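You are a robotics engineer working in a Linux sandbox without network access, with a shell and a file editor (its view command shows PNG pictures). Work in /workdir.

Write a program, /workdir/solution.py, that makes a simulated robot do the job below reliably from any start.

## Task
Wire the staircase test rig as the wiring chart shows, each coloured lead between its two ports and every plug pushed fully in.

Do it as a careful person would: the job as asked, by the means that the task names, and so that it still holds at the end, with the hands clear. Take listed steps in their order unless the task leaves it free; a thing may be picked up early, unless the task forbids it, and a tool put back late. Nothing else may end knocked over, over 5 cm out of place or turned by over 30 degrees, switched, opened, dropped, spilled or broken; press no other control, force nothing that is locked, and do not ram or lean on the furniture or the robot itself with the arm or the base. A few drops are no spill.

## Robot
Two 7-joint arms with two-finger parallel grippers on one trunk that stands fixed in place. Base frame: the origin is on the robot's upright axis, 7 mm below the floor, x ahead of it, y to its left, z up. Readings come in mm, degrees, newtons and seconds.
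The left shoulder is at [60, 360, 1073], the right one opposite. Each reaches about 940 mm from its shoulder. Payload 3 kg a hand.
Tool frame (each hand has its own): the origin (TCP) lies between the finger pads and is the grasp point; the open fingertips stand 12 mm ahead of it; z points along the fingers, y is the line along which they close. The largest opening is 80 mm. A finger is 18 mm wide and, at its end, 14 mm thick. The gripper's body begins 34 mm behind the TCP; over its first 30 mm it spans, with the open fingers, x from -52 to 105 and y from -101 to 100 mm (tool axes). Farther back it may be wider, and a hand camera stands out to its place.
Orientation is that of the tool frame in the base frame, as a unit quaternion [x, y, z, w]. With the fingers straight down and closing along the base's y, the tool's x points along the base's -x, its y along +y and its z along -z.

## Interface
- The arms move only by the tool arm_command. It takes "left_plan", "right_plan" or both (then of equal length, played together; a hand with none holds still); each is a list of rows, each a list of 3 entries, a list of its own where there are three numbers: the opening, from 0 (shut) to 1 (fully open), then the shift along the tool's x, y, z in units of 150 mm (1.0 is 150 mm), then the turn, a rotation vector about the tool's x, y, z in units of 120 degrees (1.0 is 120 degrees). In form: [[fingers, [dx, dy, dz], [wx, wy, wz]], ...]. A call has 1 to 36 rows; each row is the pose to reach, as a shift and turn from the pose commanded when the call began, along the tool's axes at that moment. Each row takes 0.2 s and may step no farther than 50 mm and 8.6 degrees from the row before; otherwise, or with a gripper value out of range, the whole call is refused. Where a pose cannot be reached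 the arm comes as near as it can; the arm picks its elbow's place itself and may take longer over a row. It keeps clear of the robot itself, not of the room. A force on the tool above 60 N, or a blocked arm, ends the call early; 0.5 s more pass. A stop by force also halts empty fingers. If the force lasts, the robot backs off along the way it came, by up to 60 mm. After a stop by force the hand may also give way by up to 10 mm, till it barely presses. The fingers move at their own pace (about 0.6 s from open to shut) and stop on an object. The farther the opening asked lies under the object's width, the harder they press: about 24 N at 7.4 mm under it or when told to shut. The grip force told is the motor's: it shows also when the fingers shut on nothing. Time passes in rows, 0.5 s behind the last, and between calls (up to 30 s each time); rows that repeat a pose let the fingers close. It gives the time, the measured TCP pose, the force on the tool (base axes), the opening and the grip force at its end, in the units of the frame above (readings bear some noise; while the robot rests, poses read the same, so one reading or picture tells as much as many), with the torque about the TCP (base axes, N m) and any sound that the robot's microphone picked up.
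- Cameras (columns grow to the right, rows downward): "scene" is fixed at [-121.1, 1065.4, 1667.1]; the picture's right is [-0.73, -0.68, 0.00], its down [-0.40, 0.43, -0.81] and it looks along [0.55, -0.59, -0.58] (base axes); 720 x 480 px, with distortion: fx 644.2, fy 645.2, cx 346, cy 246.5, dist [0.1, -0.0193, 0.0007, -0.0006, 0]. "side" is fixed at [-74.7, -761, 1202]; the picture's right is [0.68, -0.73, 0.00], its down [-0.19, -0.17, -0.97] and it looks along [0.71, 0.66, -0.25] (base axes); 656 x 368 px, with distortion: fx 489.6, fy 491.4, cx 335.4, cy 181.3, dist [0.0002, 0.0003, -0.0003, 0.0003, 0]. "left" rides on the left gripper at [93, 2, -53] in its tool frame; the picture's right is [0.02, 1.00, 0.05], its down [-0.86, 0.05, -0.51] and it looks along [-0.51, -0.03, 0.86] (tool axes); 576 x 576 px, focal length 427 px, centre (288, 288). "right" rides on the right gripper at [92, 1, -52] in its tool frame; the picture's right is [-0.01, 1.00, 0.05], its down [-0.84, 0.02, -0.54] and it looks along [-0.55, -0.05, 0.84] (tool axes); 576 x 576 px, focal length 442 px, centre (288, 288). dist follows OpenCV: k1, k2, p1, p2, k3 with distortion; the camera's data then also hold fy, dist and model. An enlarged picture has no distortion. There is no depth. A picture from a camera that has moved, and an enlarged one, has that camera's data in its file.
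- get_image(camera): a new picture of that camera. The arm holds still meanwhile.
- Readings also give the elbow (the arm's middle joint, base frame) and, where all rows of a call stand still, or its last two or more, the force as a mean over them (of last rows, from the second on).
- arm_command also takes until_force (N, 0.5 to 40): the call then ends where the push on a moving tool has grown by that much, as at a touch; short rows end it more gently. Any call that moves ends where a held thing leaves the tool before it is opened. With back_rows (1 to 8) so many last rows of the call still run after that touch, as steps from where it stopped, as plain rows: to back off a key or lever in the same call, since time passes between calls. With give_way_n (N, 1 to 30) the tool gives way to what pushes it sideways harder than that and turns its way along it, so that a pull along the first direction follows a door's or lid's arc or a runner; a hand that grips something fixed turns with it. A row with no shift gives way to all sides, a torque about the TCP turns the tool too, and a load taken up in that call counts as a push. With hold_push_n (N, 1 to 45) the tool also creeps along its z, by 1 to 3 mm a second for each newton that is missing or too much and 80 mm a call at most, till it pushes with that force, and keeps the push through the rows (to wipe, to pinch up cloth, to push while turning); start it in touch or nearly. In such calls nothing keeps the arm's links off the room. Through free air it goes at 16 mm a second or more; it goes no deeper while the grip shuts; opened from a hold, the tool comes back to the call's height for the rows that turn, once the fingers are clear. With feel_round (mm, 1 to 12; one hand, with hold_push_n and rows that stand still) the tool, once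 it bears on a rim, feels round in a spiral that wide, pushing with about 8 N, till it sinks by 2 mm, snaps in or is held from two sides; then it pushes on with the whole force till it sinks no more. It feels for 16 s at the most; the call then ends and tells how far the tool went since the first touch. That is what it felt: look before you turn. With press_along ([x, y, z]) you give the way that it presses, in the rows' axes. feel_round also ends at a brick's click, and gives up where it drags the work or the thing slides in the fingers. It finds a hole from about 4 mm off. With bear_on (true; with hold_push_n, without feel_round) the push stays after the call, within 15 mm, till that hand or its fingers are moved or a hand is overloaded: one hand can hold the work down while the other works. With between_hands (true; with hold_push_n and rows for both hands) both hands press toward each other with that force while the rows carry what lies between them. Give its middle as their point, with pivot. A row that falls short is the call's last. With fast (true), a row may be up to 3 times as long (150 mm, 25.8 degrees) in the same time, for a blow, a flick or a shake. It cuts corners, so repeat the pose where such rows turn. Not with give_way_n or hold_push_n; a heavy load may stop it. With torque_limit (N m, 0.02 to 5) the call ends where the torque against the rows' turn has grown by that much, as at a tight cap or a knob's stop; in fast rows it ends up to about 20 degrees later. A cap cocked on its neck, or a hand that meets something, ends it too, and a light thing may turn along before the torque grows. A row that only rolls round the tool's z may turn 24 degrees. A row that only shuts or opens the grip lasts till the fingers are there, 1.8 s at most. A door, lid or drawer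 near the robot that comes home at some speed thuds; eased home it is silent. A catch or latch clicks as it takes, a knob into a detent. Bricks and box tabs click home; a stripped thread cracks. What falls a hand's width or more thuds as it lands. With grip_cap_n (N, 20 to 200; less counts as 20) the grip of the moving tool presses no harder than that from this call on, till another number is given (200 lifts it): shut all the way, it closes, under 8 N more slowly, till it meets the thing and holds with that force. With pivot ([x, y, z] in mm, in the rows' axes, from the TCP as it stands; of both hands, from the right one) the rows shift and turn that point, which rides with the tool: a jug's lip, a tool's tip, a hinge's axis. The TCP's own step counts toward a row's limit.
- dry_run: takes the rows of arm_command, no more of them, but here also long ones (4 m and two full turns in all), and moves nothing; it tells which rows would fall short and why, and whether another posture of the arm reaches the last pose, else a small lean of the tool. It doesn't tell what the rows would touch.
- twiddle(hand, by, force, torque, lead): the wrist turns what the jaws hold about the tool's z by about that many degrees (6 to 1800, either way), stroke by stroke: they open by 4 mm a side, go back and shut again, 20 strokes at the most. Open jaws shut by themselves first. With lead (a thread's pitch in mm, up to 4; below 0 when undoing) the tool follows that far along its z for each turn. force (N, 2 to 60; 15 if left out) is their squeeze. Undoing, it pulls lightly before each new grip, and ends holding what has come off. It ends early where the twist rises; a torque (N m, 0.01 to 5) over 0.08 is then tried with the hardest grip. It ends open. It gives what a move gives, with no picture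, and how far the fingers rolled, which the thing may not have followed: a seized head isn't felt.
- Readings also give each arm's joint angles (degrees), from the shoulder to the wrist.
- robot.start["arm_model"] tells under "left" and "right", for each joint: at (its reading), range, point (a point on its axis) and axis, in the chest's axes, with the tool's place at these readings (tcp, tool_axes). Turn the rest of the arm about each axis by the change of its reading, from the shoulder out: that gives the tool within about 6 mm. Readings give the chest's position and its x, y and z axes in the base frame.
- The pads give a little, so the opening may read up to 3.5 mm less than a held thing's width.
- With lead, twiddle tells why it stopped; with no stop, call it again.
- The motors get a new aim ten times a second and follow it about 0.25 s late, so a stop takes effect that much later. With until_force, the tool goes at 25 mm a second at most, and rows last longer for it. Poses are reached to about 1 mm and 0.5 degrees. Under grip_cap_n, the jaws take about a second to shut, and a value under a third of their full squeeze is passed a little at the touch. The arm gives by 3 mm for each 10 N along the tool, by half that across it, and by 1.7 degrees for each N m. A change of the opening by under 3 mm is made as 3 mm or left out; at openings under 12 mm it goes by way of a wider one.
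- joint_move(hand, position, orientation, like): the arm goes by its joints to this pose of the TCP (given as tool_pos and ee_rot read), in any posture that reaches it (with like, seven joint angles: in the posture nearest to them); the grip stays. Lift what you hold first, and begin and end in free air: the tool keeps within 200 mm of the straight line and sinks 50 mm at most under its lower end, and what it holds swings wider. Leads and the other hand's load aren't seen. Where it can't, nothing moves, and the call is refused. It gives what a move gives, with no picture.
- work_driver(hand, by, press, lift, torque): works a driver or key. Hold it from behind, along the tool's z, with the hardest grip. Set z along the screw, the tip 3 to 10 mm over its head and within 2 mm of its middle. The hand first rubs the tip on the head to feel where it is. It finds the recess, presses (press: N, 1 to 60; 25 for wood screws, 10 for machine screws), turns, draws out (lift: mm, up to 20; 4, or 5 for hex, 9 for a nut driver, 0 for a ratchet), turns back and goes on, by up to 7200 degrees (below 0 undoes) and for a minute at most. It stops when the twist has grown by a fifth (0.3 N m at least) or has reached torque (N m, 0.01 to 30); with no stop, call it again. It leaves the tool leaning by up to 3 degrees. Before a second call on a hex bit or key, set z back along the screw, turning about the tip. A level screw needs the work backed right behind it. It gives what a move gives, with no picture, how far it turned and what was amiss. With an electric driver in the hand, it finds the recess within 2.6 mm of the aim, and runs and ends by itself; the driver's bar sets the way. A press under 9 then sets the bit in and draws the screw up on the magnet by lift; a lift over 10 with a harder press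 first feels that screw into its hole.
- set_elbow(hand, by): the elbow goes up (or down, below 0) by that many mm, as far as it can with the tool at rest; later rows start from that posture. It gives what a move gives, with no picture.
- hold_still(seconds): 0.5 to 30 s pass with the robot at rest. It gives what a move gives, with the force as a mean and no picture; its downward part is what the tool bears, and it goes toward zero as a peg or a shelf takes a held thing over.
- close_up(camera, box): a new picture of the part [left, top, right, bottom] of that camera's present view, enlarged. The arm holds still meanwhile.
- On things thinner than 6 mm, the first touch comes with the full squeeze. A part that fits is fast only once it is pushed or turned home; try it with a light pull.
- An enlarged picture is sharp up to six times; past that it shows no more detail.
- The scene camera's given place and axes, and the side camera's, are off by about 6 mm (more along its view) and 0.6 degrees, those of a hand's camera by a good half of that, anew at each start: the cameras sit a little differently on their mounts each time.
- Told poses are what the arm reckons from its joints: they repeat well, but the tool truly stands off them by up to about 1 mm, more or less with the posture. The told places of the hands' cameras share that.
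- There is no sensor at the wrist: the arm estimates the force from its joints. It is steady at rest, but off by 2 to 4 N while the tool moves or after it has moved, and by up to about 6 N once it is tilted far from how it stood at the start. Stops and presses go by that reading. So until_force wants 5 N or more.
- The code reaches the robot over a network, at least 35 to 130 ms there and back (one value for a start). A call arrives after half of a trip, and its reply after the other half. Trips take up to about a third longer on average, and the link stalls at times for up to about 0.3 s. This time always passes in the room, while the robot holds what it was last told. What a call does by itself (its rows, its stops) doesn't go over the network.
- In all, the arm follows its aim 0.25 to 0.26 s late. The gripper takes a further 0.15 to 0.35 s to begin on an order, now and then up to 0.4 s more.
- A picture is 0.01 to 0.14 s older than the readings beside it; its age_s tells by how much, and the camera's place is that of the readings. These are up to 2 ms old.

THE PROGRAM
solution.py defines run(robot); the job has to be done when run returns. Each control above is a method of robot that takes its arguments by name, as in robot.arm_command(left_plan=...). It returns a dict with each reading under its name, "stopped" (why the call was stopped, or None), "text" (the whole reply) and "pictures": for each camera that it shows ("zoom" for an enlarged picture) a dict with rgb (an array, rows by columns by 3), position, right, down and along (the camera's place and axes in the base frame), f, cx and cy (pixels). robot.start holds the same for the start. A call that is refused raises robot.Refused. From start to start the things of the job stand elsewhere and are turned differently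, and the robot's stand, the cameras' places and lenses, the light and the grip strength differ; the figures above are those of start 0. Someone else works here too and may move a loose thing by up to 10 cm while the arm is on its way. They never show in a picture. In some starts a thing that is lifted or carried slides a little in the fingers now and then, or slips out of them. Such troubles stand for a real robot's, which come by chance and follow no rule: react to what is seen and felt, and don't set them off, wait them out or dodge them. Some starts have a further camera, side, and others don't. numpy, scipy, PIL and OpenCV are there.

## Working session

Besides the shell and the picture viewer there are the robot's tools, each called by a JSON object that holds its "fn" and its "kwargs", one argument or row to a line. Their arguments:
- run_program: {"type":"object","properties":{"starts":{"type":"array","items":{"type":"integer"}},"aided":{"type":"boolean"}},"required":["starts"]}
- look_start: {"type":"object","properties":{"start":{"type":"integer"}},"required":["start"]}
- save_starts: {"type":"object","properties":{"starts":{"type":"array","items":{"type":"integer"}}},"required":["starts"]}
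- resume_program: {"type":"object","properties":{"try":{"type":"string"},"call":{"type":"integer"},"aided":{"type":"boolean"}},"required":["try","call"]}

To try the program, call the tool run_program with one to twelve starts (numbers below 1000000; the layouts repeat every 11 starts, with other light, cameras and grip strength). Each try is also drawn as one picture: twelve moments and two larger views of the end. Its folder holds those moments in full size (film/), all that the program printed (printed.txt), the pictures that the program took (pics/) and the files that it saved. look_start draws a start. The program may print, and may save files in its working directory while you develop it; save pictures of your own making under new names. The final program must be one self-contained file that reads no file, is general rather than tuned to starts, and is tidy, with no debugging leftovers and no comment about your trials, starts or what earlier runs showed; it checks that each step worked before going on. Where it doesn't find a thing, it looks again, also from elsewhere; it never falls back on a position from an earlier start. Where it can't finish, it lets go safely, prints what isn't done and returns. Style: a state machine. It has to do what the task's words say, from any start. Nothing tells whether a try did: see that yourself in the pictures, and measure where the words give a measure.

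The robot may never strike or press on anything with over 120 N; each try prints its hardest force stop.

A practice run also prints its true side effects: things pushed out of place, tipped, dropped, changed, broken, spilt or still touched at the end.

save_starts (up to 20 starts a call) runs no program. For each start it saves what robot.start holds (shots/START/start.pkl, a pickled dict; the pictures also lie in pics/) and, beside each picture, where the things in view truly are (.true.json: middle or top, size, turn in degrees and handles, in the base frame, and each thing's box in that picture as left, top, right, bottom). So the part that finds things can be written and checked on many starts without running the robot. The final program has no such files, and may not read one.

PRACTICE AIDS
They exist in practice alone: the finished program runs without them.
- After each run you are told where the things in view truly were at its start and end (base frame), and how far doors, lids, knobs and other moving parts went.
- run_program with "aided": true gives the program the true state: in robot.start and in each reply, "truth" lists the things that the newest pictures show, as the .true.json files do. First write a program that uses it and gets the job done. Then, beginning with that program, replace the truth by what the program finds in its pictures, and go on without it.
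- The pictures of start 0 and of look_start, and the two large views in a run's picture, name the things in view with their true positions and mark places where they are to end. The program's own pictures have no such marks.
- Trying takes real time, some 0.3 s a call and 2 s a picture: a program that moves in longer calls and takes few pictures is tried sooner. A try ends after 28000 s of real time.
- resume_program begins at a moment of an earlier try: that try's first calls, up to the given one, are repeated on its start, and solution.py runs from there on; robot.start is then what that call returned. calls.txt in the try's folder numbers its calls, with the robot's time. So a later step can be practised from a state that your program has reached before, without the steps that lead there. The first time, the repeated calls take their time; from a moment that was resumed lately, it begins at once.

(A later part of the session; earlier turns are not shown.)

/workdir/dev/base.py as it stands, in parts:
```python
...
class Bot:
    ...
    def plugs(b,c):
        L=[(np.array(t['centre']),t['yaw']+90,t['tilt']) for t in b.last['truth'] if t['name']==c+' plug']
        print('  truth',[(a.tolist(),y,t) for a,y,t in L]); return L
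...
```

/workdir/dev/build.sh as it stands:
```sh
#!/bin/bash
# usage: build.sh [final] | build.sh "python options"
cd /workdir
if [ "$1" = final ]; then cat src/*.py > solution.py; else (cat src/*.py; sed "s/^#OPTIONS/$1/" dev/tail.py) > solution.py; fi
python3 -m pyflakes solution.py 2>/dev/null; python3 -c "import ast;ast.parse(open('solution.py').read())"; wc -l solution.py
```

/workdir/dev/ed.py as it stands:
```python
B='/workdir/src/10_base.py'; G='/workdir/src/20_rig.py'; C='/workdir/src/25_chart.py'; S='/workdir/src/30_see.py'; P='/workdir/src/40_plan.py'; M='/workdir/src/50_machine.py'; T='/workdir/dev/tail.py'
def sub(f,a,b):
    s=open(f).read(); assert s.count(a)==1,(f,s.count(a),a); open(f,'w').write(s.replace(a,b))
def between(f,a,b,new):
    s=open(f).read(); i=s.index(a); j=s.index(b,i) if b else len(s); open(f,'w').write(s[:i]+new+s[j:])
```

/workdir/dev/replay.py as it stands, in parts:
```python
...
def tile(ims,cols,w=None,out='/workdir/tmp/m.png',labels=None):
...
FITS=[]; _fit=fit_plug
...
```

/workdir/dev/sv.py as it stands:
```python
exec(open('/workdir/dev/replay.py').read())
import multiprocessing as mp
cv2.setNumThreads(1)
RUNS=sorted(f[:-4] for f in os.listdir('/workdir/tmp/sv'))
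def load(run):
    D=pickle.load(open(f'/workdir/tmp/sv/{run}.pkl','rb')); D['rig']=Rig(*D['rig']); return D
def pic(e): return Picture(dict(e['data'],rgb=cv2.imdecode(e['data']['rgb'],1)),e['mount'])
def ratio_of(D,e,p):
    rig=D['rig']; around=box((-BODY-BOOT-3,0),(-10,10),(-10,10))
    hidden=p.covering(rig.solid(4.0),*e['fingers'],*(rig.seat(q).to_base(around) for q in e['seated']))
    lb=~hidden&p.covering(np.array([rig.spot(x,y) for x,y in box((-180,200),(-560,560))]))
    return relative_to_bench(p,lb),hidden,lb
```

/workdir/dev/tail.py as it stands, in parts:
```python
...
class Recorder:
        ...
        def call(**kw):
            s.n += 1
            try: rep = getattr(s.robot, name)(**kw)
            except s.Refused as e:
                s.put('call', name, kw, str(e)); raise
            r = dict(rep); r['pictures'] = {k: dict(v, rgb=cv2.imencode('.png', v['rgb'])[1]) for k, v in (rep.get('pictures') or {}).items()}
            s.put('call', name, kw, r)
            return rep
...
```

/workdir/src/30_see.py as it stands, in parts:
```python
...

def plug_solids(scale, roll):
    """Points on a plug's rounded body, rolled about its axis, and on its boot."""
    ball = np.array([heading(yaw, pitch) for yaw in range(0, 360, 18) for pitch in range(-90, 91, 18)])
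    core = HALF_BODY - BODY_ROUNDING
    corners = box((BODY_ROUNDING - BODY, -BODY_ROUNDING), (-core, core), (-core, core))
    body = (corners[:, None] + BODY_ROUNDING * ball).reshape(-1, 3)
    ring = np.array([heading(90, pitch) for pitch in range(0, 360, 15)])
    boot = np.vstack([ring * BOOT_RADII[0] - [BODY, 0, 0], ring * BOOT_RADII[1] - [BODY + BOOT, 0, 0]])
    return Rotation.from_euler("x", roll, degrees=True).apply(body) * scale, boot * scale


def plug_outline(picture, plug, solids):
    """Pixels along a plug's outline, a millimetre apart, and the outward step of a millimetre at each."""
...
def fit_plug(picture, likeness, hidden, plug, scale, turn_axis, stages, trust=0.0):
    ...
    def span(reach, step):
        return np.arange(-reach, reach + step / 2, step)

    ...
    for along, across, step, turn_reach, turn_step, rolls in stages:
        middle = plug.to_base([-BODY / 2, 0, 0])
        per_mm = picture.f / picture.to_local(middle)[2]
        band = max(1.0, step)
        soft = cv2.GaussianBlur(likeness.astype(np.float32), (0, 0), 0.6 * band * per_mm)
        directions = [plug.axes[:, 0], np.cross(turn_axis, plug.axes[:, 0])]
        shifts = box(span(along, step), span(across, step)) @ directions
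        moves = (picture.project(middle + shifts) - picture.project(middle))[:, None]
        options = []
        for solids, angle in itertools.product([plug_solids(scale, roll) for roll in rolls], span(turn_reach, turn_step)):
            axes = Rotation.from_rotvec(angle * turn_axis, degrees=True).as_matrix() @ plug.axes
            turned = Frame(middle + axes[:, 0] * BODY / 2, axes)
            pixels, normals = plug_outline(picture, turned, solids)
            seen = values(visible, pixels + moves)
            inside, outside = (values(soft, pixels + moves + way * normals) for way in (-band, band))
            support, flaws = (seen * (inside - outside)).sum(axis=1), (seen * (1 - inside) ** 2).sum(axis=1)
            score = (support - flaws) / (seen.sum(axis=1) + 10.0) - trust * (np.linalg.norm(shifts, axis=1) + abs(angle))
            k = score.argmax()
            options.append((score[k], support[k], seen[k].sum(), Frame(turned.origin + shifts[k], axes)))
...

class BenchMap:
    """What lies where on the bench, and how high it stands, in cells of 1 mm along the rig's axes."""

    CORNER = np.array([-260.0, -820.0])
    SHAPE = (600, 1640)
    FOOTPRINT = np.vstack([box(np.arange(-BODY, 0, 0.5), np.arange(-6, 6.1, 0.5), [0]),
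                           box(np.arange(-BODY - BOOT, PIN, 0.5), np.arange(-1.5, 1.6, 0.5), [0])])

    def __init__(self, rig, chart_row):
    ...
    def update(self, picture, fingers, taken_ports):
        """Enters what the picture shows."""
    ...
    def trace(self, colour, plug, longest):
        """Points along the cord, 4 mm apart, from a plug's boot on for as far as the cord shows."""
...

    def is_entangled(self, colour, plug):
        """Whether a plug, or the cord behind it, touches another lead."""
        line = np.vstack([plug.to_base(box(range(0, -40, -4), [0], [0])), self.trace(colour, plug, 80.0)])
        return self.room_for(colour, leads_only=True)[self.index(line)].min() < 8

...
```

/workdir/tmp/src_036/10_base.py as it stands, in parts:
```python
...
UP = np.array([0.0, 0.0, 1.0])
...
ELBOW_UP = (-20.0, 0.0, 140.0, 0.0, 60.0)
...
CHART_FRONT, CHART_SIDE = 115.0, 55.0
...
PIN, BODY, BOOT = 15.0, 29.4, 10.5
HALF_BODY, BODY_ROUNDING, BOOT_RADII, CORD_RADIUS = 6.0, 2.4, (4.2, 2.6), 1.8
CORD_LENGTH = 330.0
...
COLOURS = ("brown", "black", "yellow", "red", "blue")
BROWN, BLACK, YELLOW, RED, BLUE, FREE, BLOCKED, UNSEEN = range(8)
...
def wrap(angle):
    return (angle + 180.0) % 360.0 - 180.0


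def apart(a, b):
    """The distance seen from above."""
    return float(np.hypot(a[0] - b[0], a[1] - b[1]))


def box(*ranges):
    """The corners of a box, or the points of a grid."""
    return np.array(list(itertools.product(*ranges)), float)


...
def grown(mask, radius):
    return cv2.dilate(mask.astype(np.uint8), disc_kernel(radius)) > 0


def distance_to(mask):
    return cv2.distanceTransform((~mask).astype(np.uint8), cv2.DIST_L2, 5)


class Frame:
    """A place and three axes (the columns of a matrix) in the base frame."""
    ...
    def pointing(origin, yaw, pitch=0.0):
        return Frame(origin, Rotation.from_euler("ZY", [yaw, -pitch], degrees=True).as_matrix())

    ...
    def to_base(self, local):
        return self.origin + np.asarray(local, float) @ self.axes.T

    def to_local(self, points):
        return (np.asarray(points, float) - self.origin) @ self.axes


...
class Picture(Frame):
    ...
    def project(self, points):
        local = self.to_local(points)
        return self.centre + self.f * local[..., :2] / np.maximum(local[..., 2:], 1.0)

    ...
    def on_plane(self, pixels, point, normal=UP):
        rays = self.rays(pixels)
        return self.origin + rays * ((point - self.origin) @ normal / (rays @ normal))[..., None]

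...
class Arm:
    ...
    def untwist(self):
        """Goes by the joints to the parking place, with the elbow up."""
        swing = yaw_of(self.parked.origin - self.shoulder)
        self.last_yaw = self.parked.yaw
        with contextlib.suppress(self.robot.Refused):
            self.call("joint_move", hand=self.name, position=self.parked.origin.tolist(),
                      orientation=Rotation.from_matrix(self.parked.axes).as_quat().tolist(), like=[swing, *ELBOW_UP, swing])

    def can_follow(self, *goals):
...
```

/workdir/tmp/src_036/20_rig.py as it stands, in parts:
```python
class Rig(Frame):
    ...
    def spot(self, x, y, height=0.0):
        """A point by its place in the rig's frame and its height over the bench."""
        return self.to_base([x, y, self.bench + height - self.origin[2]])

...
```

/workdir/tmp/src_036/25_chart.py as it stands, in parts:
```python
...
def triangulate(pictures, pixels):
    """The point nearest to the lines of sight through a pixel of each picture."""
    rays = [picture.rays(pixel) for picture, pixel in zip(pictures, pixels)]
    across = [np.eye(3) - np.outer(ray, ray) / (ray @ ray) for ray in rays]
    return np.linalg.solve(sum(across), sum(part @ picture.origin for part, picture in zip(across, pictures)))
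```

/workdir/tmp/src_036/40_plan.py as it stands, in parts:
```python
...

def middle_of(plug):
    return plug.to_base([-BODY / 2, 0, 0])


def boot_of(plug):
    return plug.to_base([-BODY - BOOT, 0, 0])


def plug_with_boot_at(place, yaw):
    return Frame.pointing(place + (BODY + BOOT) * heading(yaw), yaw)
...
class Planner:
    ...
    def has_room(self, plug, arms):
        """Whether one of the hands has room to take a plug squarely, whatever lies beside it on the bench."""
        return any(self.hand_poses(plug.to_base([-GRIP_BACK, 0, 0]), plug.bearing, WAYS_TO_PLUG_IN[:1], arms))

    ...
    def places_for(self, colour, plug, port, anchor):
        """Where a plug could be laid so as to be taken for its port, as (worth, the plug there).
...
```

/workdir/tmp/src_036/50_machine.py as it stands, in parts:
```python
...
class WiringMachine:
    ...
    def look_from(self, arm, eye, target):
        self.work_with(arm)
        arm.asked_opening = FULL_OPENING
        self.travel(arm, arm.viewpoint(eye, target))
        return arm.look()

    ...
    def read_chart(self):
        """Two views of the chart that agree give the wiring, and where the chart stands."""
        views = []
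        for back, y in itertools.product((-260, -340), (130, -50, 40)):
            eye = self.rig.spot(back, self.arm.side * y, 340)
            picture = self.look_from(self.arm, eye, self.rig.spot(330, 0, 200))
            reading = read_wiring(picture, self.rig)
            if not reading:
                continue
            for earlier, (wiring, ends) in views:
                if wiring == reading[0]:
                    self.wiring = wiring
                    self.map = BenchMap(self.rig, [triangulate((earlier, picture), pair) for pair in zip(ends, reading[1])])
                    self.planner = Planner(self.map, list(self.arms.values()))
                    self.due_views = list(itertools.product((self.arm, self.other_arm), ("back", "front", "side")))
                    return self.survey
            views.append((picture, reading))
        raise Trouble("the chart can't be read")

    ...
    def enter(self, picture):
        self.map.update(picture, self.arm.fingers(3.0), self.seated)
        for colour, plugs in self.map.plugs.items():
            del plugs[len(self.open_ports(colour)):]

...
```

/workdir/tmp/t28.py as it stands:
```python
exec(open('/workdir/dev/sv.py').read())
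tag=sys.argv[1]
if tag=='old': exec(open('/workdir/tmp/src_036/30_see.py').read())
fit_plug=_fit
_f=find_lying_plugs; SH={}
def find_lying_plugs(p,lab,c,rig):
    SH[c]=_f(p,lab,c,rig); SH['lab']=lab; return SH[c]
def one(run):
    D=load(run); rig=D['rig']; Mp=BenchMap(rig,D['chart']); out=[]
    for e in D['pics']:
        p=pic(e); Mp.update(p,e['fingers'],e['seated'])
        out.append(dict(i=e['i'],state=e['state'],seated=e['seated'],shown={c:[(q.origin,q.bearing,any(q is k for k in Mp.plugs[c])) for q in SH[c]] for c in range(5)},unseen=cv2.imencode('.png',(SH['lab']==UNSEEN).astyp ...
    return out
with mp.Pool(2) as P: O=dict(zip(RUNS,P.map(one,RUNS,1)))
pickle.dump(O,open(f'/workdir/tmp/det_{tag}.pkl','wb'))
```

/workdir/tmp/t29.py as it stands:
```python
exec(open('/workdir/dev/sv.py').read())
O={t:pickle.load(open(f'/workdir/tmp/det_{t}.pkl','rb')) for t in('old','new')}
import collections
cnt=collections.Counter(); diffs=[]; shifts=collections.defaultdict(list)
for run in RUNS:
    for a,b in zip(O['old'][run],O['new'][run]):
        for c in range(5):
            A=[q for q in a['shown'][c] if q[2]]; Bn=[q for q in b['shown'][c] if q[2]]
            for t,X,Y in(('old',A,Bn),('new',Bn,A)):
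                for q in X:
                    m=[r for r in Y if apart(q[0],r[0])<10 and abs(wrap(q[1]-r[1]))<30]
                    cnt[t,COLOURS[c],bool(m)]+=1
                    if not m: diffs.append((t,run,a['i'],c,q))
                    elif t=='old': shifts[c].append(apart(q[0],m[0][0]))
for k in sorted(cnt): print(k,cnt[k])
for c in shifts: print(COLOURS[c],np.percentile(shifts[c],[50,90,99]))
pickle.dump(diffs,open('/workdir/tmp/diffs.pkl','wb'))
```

```bash
cat /tmp/bash_jobs.1000/6b296754273b/stdout /tmp/bash_jobs.1000/6b296754273b/stderr; cd /workdir; cat > tmp/t30.py <<'E'
exec(open('/workdir/dev/sv.py').read())
d=[x for x in pickle.load(open('/workdir/tmp/diffs.pkl','rb')) if x[0]==sys.argv[1] and (len(sys.argv)<3 or COLOURS[x[3]] in sys.argv[2:])]
d=d[::max(1,len(d)//60)][:72]
ims=[];L=[];last=None
for t,run,i,c,q in d:
    if run!=last: D=load(run); last=run
    p=pic(next(e for e in D['pics'] if e['i']==i)); pl=Frame.pointing(q[0],q[1]); m=middle_of(pl); k=p.f/p.to_local(m)[2]; x,y=p.project(m); s=150/(70*k)
    A=np.array([[s,0,75-s*x],[0,s,75-s*y]]); im=cv2.warpAffine(p.rgb[...,::-1].copy(),A,(150,150))
    for w in plug_outline(p,pl,plug_solids(1,0))[0][::3]: cv2.circle(im,tuple((A@[*w,1]).round().astype(int).tolist()),0,(0,255,0),-1)
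    ims.append(im); L.append(f'{run[9:]}:{i} {COLOURS[c][:3]}')
tile(ims,12,labels=L)
E
python3 tmp/t30.py old
```

```text
real	16m27.703s
user	31m23.129s
sys	0m32.771s

real	15m54.855s
user	29m40.676s
sys	0m36.163s
('new', 'black', False) 73
('new', 'black', True) 776
('new', 'blue', True) 1069
('new', 'brown', False) 69
('new', 'brown', True) 1299
('new', 'red', False) 10
('new', 'red', True) 1292
('new', 'yellow', False) 4
('new', 'yellow', True) 1187
('old', 'black', False) 32
('old', 'black', True) 776
('old', 'blue', False) 8
('old', 'blue', True) 1069
('old', 'brown', False) 17
('old', 'brown', True) 1299
('old', 'red', False) 17
('old', 'red', True) 1292
('old', 'yellow', False) 18
('old', 'yellow', True) 1187
red [0.67 1.41 1.98]
blue [0.27 0.59 0.91]
brown [0.26 0.67 0.98]
black [0.28 0.71 1.16]
yellow [0.27 0.62 0.96]
```

View /workdir/tmp/m.png

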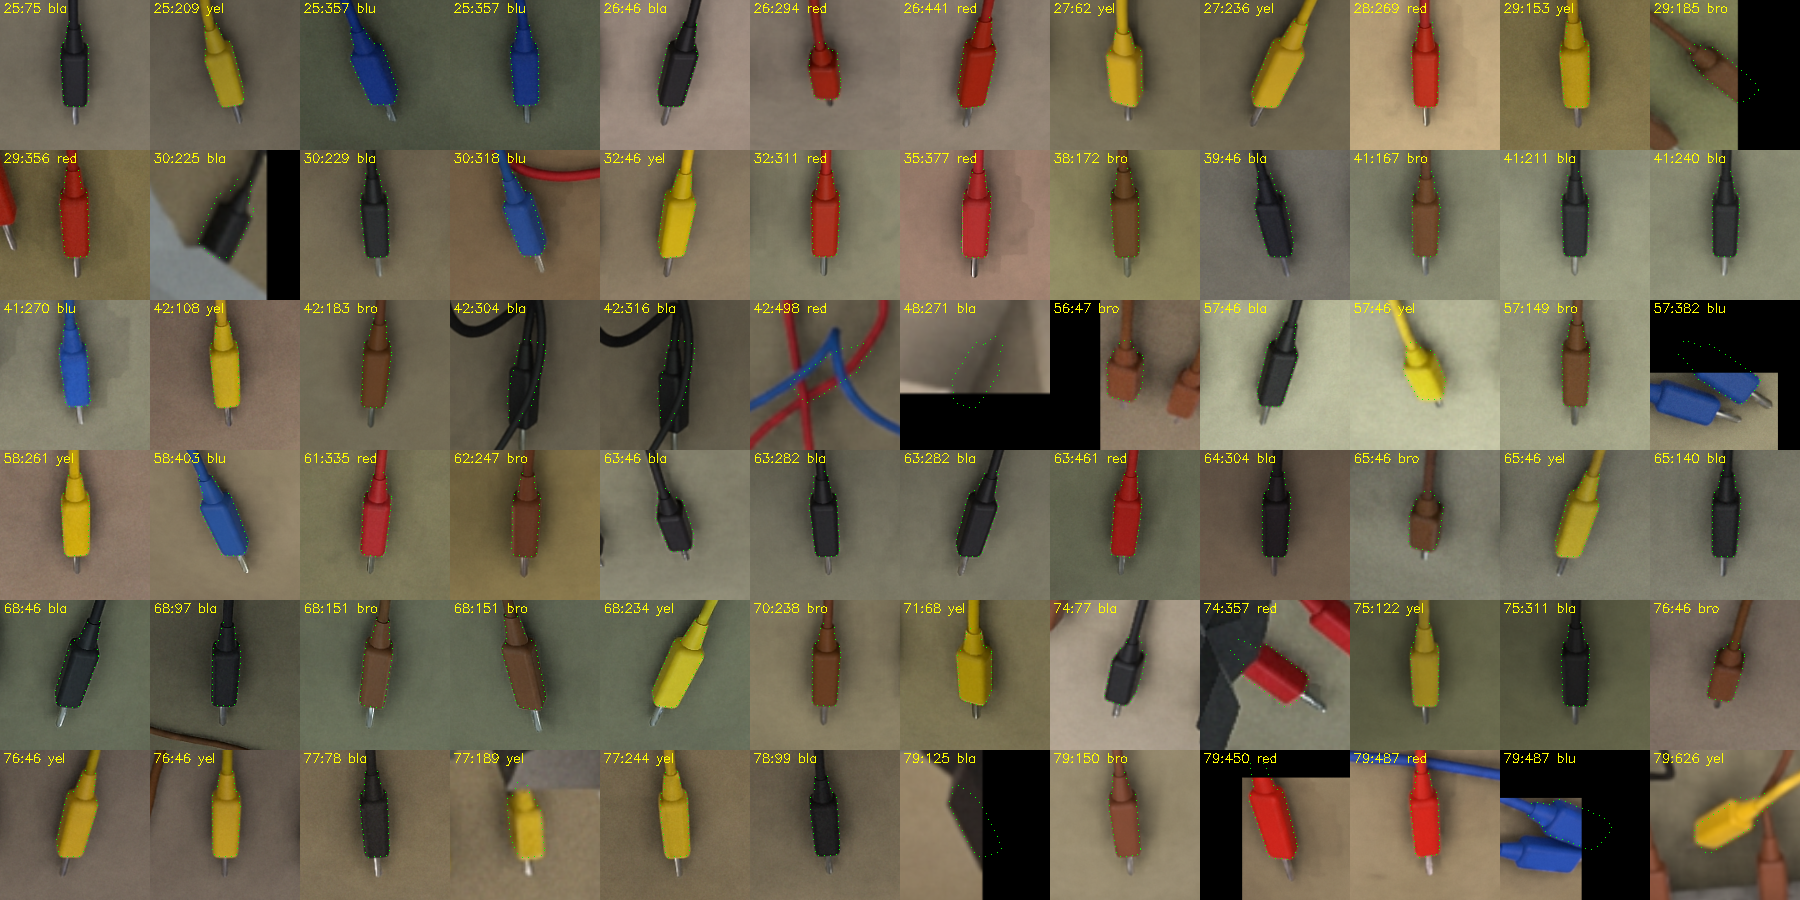

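```bash
cd /workdir; cat > tmp/t31.py <<'E'
exec(open('/workdir/dev/sv.py').read())
d=[x for x in pickle.load(open('/workdir/tmp/diffs.pkl','rb')) if x[0]=='old'][:8]
_f=find_lying_plugs
def find_lying_plugs(p,lab,cc,rig):
    if cc!=c: return []
    FITS.clear(); r=_f(p,lab,cc,rig); T=Frame.pointing(q[0],q[1])
    for f in FITS: print('   seed',T.to_local(middle_of(f[3]))[:2],'fit',T.to_local(f[5][0].origin)[:2],round(wrap(f[5][0].bearing-T.bearing)),round(f[5][1],2),round(f[5][2]))
    return r
for t,run,i,c,q in d:
    D=load(run); e=next(e for e in D['pics'] if e['i']==i); Mp=BenchMap(D['rig'],D['chart']); print(run,i,COLOURS[c],round(q[1])); Mp.update(pic(e),e['fingers'],e['seated'])
E
python3 tmp/t31.py
```

```text
012_start25 75 black 51
   seed [-3.29 -0.42] fit [-29.79   0.09] 178 0.73 74
012_start25 209 yellow 19
   seed [-3.7  -0.37] fit [-30.05  -0.14] -180 0.74 75
   seed [ 4.01 62.95] fit [ 7.02 61.96] -6 0.83 102
012_start25 357 blue -11
   seed [-12.29  65.67] fit [-38.58  64.73] -180 0.71 72
   seed [-3.01  0.61] fit [-29.84   0.11] -180 0.72 77
012_start25 357 blue -11
   seed [-3.41  0.79] fit [-29.69  -0.15] -180 0.71 72
   seed [  5.87 -64.28] fit [-20.96 -64.78] -180 0.72 77
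012_start26 46 black -1
   seed [ -3.05 -43.39] fit [  0.16 -43.72] 0 0.77 98
   seed [-3.18  0.27] fit [-31.88   0.03] -180 0.7 77
012_start26 294 red 15
   seed [-4.19 -0.06] fit [-30.45  -0.31] -180 0.73 59
   seed [  2.34 -49.57] fit [  4.42 -49.41] -2 0.77 75
012_start26 441 red -77
   seed [-14.46 -62.26] fit [-11.45 -62.96] -8 0.83 106
   seed [-3.78 -1.07] fit [-31.12  -0.34] -180 0.74 79
012_start27 62 yellow -1
   seed [-2.69  0.66] fit [-30.83  -0.03] -180 0.7 74
   seed [ -7.59 -44.53] fit [ -3.17 -47.22] -10 0.8 54
   seed [-35.21  -0.07] fit [-32.89   0.46] -180 0.62 76
```

```bash
cd /workdir && python3 - <<'E'
exec(open('dev/ed.py').read())
between(S,'        plug, share, length = fit_plug(picture, mask, hidden, start','        promise[np.linalg','''        rough, _, _ = fit_plug(picture, mask, hidden, start, rig.scale, UP, [(14, 14, 2.0, 175, 10, [0])])
        turned_round = Frame.pointing(rough.to_base([-BODY, 0, 0]), rough.bearing + 180)
        plug, share, length = max((fit_plug(picture, mask, hidden, way, rig.scale, UP, [(4, 3, 0.5, 10, 2, [0, 45])])
                                   for way in (rough, turned_round)), key=lambda fit: fit[1])
''')
E
python3 tmp/t31.py; time python3 tmp/t28.py new; python3 tmp/t29.py; python3 tmp/t30.py old; cp tmp/m.png tmp/m1.png; python3 tmp/t30.py new
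```

```text
012_start25 75 black 51
   seed [-3.29 -0.42] fit [-30.76  -1.52] -176 0.72 71
   seed [-16.1   -0.49] fit [-29.79   0.09] 178 0.73 74
   seed [-16.1   -0.49] fit [ 0.09 -0.9 ] -2 0.79 98
012_start25 209 yellow 19
   seed [-3.7  -0.37] fit [-30.97  -1.78] -174 0.73 74
   seed [-16.35  -0.25] fit [-30.05  -0.14] -180 0.74 75
   seed [-16.35  -0.25] fit [-0.15 -0.09] 0 0.84 97
   seed [ 4.01 62.95] fit [ 6.03 62.05] -4 0.7 96
   seed [-8.64 63.07] fit [ 7.02 61.96] -6 0.83 102
   seed [-8.64 63.07] fit [-22.72  65.07] 174 0.73 77
012_start25 357 blue -11
   seed [-12.29  65.67] fit [-41.03  63.43] -174 0.7 72
   seed [-26.41  64.96] fit [-38.58  64.73] -180 0.71 72
   seed [-26.41  64.96] fit [-8.68 64.78] 0 0.81 93
   seed [-3.01  0.61] fit [-31.75  -1.64] -174 0.7 75
   seed [-17.13  -0.1 ] fit [-29.84   0.11] -180 0.72 77
   seed [-17.13  -0.1 ] fit [0.05 0.16] 0 0.84 97
012_start25 357 blue -11
   seed [-3.41  0.79] fit [-32.15  -1.46] -174 0.7 72
   seed [-17.53   0.08] fit [-29.69  -0.15] -180 0.71 72
   seed [-17.53   0.08] fit [ 0.2 -0.1] 0 0.81 93
   seed [  5.87 -64.28] fit [-22.87 -66.52] -174 0.7 75
   seed [ -8.25 -64.98] fit [-20.96 -64.78] -180 0.72 77
   seed [ -8.25 -64.98] fit [  8.93 -64.72] 0 0.84 97
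012_start26 46 black -1
   seed [ -3.05 -43.39] fit [  1.57 -42.03] 6 0.7 95
   seed [-13.05 -43.56] fit [  0.16 -43.72] 0 0.77 98
   seed [-13.05 -43.56] fit [-30.74 -43.88] -180 0.71 75
   seed [-3.18  0.27] fit [-31.84   1.05] 176 0.7 76
   seed [-17.18   0.03] fit [-31.88   0.03] -180 0.7 77
   seed [-17.18   0.03] fit [0.05 0.35] 0 0.77 104
   seed [-33.88  -0.4 ] fit [-34.5  -1.7] -174 0.69 81
   seed [-19.88  -0.16] fit [-31.09  -0.31] -178 0.7 79
   seed [-19.88  -0.16] fit [-1.2   0.26] 0 0.77 104
012_start26 294 red 15
   seed [-4.19 -0.06] fit [-33.45  -0.31] -180 0.79 58
   seed [-18.75  -0.31] fit [-30.45  -0.31] -180 0.73 59
   seed [-18.75  -0.31] fit [-0.55 -0.31] 0 0.75 74
   seed [  2.34 -49.57] fit [  4.93 -48.39] 0 0.77 74
   seed [ -9.77 -48.39] fit [  4.42 -49.41] -2 0.77 75
   seed [ -9.77 -48.39] fit [-25.94 -47.87] 176 0.77 61
   seed [-34.19  -0.25] fit [-4.93 -0.01] 0 0.7 76
   seed [-19.63  -0.01] fit [-0.93 -0.01] 0 0.74 74
   seed [-19.63  -0.01] fit [-30.83  -0.01] 180 0.73 59
012_start26 441 red -77
   seed [-14.46 -62.26] fit [-14.   -63.11] -8 0.69 100
   seed [-28.55 -61.06] fit [-11.45 -62.96] -8 0.83 106
   seed [-28.55 -61.06] fit [-41.06 -58.8 ] 172 0.73 77
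   seed [-3.78 -1.07] fit [-30.62  -0.83] -178 0.71 76
   seed [-15.92  -0.32] fit [-31.12  -0.34] -180 0.74 79
   seed [-15.92  -0.32] fit [-0.23 -0.8 ] -2 0.83 107
012_start27 62 yellow -1
   seed [-2.69  0.66] fit [-31.3   -1.12] -174 0.69 74
   seed [-16.68   0.41] fit [-30.83  -0.03] -180 0.7 74
   seed [-16.68   0.41] fit [0.06 0.12] 0 0.79 91
   seed [ -7.59 -44.53] fit [ -1.32 -48.22] -14 0.75 57
   seed [-15.59 -44.67] fit [ -3.17 -47.22] -10 0.8 54
   seed [-15.59 -44.67] fit [-34.07 -41.63] 170 0.64 44
   seed [-33.44  -0.17] fit [-34.1   1.1] 176 0.68 76
   seed [-19.44   0.08] fit [-30.61   0.33] -180 0.72 75
   seed [-19.44   0.08] fit [-0.71  0.3 ] 0 0.8 94
Still running in the background as job /tmp/bash_jobs.1000/3833316f8a89 (pid 9446).
```

```bash
cd /workdir; for k in $(seq 56); do [ -f /tmp/bash_jobs.1000/3833316f8a89/rc ] && break; sleep 10; done; tail -28 /tmp/bash_jobs.1000/3833316f8a89/stdout; cat /tmp/bash_jobs.1000/3833316f8a89/stderr
```

```text
   seed [-15.59 -44.67] fit [-34.07 -41.63] 170 0.64 44
   seed [-33.44  -0.17] fit [-34.1   1.1] 176 0.68 76
   seed [-19.44   0.08] fit [-30.61   0.33] -180 0.72 75
   seed [-19.44   0.08] fit [-0.71  0.3 ] 0 0.8 94
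('new', 'black', False) 81
('new', 'black', True) 796
('new', 'blue', False) 5
('new', 'blue', True) 1075
('new', 'brown', False) 69
('new', 'brown', True) 1316
('new', 'red', False) 13
('new', 'red', True) 1306
('new', 'yellow', False) 8
('new', 'yellow', True) 1202
('old', 'black', False) 12
('old', 'black', True) 796
('old', 'blue', False) 2
('old', 'blue', True) 1075
('old', 'brown', True) 1316
('old', 'red', False) 3
('old', 'red', True) 1306
('old', 'yellow', False) 3
('old', 'yellow', True) 1202
red [0.66 1.41 1.98]
blue [0.26 0.6  0.91]
brown [0.27 0.68 0.98]
black [0.28 0.7  0.95]
yellow [0.27 0.61 0.96]

real	23m0.944s
user	43m36.082s
sys	0m45.053s
```

View /workdir/tmp/m1.png

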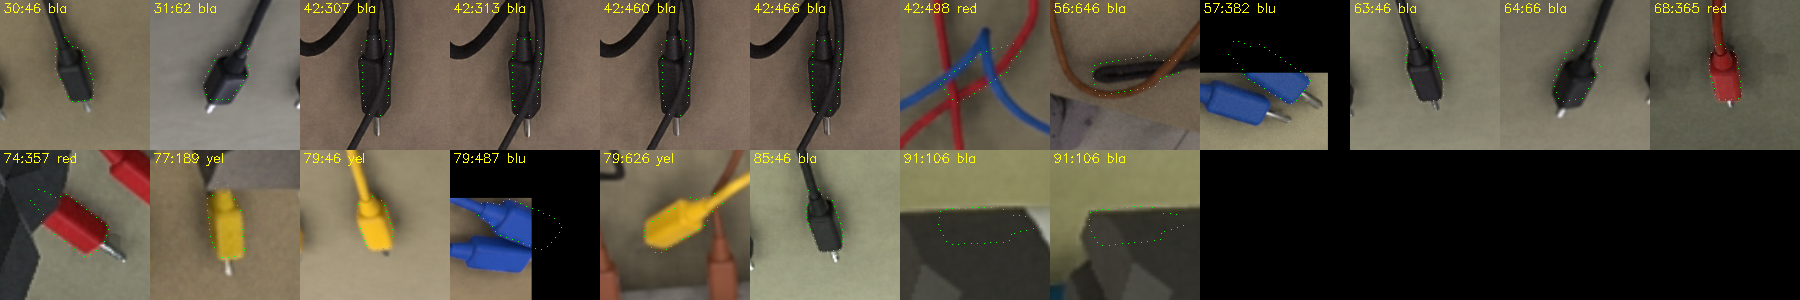

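View /workdir/tmp/m.png

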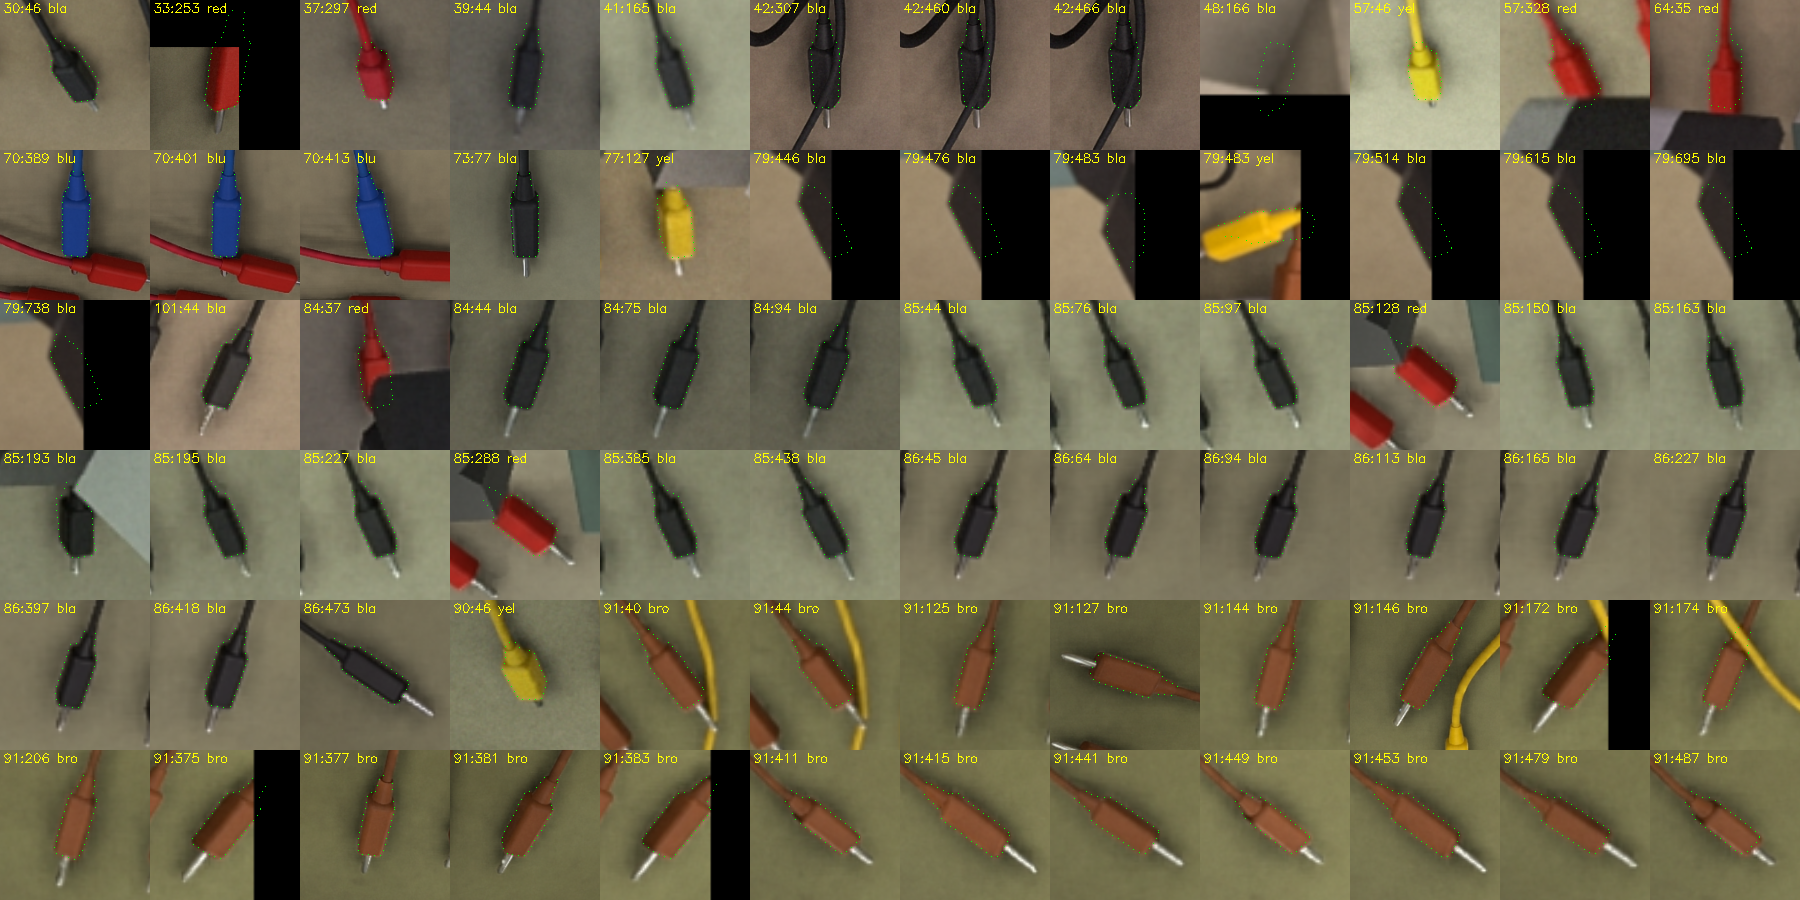

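```bash
cd /workdir && python3 - <<'E'
exec(open('dev/ed.py').read())
between(S,'def find_lying_plugs','class BenchMap','''def fit_lying_plug(picture, mask, hidden, place, scale):
    """Fits a plug that lies at about that place, whichever way it points."""
    start = Frame.pointing(place + [BODY / 2, 0, 0], 0.0)
    rough, _, _ = fit_plug(picture, mask, hidden, start, scale, UP, [(14, 14, 2.0, 175, 10, [0])])
    turned_round = Frame.pointing(rough.to_base([-BODY, 0, 0]), rough.bearing + 180)
    fits = [fit_plug(picture, mask, hidden, plug, scale, UP, [(4, 3, 0.5, 10, 2, [0, 45])])
            for plug in (rough, turned_round)]
    return fits[np.argmax([share * np.sqrt(length) for _, share, length in fits])]


def find_lying_plugs(picture, labels, colour, rig):
    """What looks like plugs of one colour lying on the bench, the clearest first."""
    mask = labels == colour
    hidden = (labels == UNSEEN) | grown((labels < FREE) & (labels != BLACK) & ~mask, 1)
    level = (rig.bench + HALF_BODY * rig.scale) * UP
    rows, cols = np.nonzero(mask)
    places = picture.on_plane(np.column_stack([cols, rows]), level)
    thickness = distance_to(~mask)[rows, cols] * picture.to_local(places)[:, 2] / picture.f
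    isolation = 1 - cv2.blur(mask.astype(np.float32), (71, 71))[rows, cols]
    promise = np.where(thickness > 0.7 * HALF_BODY, np.minimum(thickness, HALF_BODY) * isolation, 0)
    found = []
    for _ in range(8):
        if promise.max(initial=0) <= 0:
            break
        place = places[promise.argmax()]
        promise[np.linalg.norm(places - place, axis=1) < 8] = 0
        plug, share, length = fit_lying_plug(picture, mask, hidden, place, rig.scale)
        is_whole = np.all(np.abs(picture.project([plug.origin, boot_of(plug)]) - picture.centre) < picture.centre)
        is_new = all(apart(middle_of(plug), middle_of(other)) > 10 for other, _ in found)
        if share > 0.5 and length > 50 and is_whole and is_new:
            found.append((plug, share))
            local = plug.to_local(places)
            promise[(np.abs(local[:, 0] + BODY / 2) < BODY / 2 + 6) & (np.abs(local[:, 1]) < HALF_BODY + 2)] = 0
    return [plug for plug, _ in sorted(found, key=lambda item: -item[1])]


''')
sub(P,'''def middle_of(plug):
    return plug.to_base([-BODY / 2, 0, 0])


def boot_of(plug):
    return plug.to_base([-BODY - BOOT, 0, 0])


''','')
sub(S,'def plug_solids','''def middle_of(plug):
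    return plug.to_base([-BODY / 2, 0, 0])


def boot_of(plug):
    return plug.to_base([-BODY - BOOT, 0, 0])


def plug_solids''')
E
(python3 tmp/t28.py new; python3 tmp/t29.py; python3 tmp/t30.py old; cp tmp/m.png tmp/m1.png; python3 tmp/t30.py new black red yellow blue) 2>&1 | tail -30
```

```text
Still running in the background as job /tmp/bash_jobs.1000/2a5dbf0623da (pid 9842).
```

```bash
cat /tmp/bash_jobs.1000/2a5dbf0623da/stdout
```

```text
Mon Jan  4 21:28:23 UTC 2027
('new', 'black', False) 71
('new', 'black', True) 779
('new', 'blue', False) 6
('new', 'blue', True) 1062
('new', 'brown', False) 63
('new', 'brown', True) 1293
('new', 'red', False) 13
('new', 'red', True) 1271
('new', 'yellow', False) 6
('new', 'yellow', True) 1188
('old', 'black', False) 29
('old', 'black', True) 779
('old', 'blue', False) 15
('old', 'blue', True) 1062
('old', 'brown', False) 23
('old', 'brown', True) 1293
('old', 'red', False) 38
('old', 'red', True) 1271
('old', 'yellow', False) 17
('old', 'yellow', True) 1188
red [0.65 1.39 2.02]
blue [0.26 0.65 0.94]
brown [0.27 0.69 1.06]
black [0.28 0.72 1.06]
yellow [0.27 0.63 0.95]
```

View /workdir/tmp/m1.png

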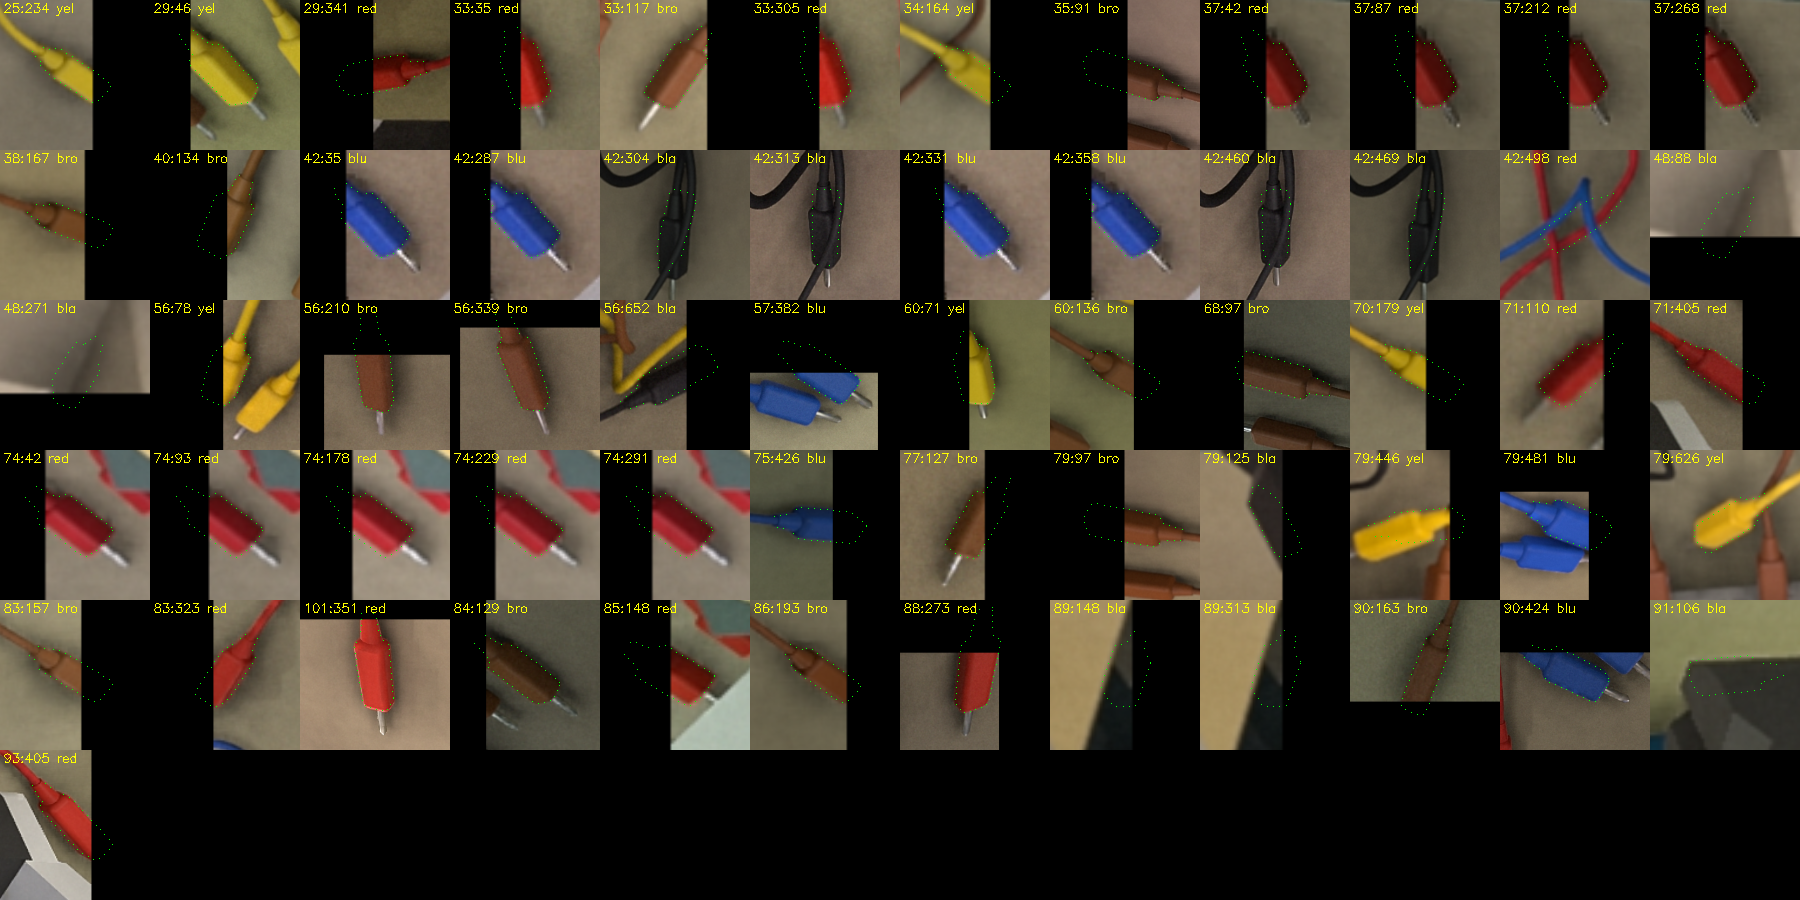

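```bash
cd /workdir && cat src/*.py | awk 'length>120{print NR": "$0}'
```

```text
263:                       orientation=Rotation.from_matrix(self.parked.axes).as_quat().tolist(), like=[swing, *ELBOW_UP, swing])
567:         for solids, angle in itertools.product([plug_solids(scale, roll) for roll in rolls], span(turn_reach, turn_step)):
574:             score = (support - flaws) / (seen.sum(axis=1) + 10.0) - trust * (np.linalg.norm(shifts, axis=1) + abs(angle))
669:         tops[(on_chart[..., 0] > -CHART_FRONT) & (np.abs(on_chart[..., 1]) < apart(left, right) / 2 + CHART_SIDE)] = 400.0
785:             line = np.vstack([plug.to_base(box(range(0, -40, -4), [0], [0])), self.trace(colour, plug, CORD_LENGTH / 2)])
1009:         for (k, job), (worth, laid) in itertools.product(jobs, self.places_for(colour, plug, port, anchor) if jobs else []):
1344:                     self.map = BenchMap(self.rig, [triangulate((earlier, picture), pair) for pair in zip(ends, reading[1])])
1359:             picture = self.look_from(arm, self.rig.spot(x, arm.side * y, height), self.rig.spot(aim_x, arm.side * aim_y))
1396:         return not end_covered and all(self.planner.has_room(plug, self.planner.arms) for plug in self.map.plugs[colour])
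1643:         print(f"Not done: these leads are not fully plugged in: {', '.join(undone)}." if undone else "All leads are in.")
```

```bash
cd /workdir && python3 - <<'E'
exec(open('dev/ed.py').read())
sub(B,'''        self.last_yaw = self.parked.yaw
        with contextlib.suppress(self.robot.Refused):
            self.call("joint_move", hand=self.name, position=self.parked.origin.tolist(),
                      orientation=Rotation.from_matrix(self.parked.axes).as_quat().tolist(), like=[swing, *ELBOW_UP, swing])
''','''        orientation = Rotation.from_matrix(self.parked.axes).as_quat()
        self.last_yaw = self.parked.yaw
        with contextlib.suppress(self.robot.Refused):
            self.call("joint_move", hand=self.name, position=self.parked.origin.tolist(),
                      orientation=orientation.tolist(), like=[swing, *ELBOW_UP, swing])
''')
sub(S,'''        options = []
        for solids, angle in itertools.product([plug_solids(scale, roll) for roll in rolls], span(turn_reach, turn_step)):
''','''        shapes, options = [plug_solids(scale, roll) for roll in rolls], []
        for solids, angle in itertools.product(shapes, span(turn_reach, turn_step)):
''')
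sub(S,'''            score = (support - flaws) / (seen.sum(axis=1) + 10.0) - trust * (np.linalg.norm(shifts, axis=1) + abs(angle))
''','''            price = trust * (np.linalg.norm(shifts, axis=1) + abs(angle))
            score = (support - flaws) / (seen.sum(axis=1) + 10.0) - price
''')
sub(S,'''        tops[(on_chart[..., 0] > -CHART_FRONT) & (np.abs(on_chart[..., 1]) < apart(left, right) / 2 + CHART_SIDE)] = 400.0
''','''        half_width = apart(left, right) / 2 + CHART_SIDE
        tops[(on_chart[..., 0] > -CHART_FRONT) & (np.abs(on_chart[..., 1]) < half_width)] = 400.0
''')
sub(S,'''    def is_entangled(self, colour, plug):
        """Whether a plug, or the cord behind it, touches another lead."""
        line = np.vstack([plug.to_base(box(range(0, -40, -4), [0], [0])), self.trace(colour, plug, 80.0)])
''','''    def lead_line(self, colour, plug, longest):
        """Points along a plug, and on along its cord."""
        return np.vstack([plug.to_base(box(range(0, -40, -4), [0], [0])), self.trace(colour, plug, longest)])

    def is_entangled(self, colour, plug):
        """Whether a plug, or the cord behind it, touches another lead."""
        line = self.lead_line(colour, plug, 80.0)
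''')
sub(S,'''line = np.vstack([plug.to_base(box(range(0, -40, -4), [0], [0])), self.trace(colour, plug, CORD_LENGTH / 2)])''','''line = self.lead_line(colour, plug, CORD_LENGTH / 2)''')
sub(P,'''        options = []
        for (k, job), (worth, laid) in itertools.product(jobs, self.places_for(colour, plug, port, anchor) if jobs else []):
''','''        places, options = self.places_for(colour, plug, port, anchor) if jobs else [], []
        for (k, job), (worth, laid) in itertools.product(jobs, places):
''')
sub(M,'''                    self.wiring = wiring
                    self.map = BenchMap(self.rig, [triangulate((earlier, picture), pair) for pair in zip(ends, reading[1])])
''','''                    chart_row = [triangulate((earlier, picture), pair) for pair in zip(ends, reading[1])]
                    self.wiring, self.map = wiring, BenchMap(self.rig, chart_row)
''')
sub(M,'''            picture = self.look_from(arm, self.rig.spot(x, arm.side * y, height), self.rig.spot(aim_x, arm.side * aim_y))
            self.enter(picture)
''','''            eye, target = self.rig.spot(x, arm.side * y, height), self.rig.spot(aim_x, arm.side * aim_y)
            self.enter(self.look_from(arm, eye, target))
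''')
sub(M,'''        return not end_covered and all(self.planner.has_room(plug, self.planner.arms) for plug in self.map.plugs[colour])
''','''        have_room = (self.planner.has_room(plug, self.planner.arms) for plug in self.map.plugs[colour])
        return not end_covered and all(have_room)
''')
sub(M,'''        print(f"Not done: these leads are not fully plugged in: {', '.join(undone)}." if undone else "All leads are in.")''','''        print(f"Not done. Leads not fully plugged in: {', '.join(undone)}." if undone else "All leads are in.")''')
E
python3 dev/lint.py; dev/build.sh "DEV_CLOCK=2600; DEV_TROUBLES=12"; rm -rf tmp/src_037; cp -r src tmp/src_037
```

```text
unused []
undefined ['trouble']
long []
1738 solution.py
```

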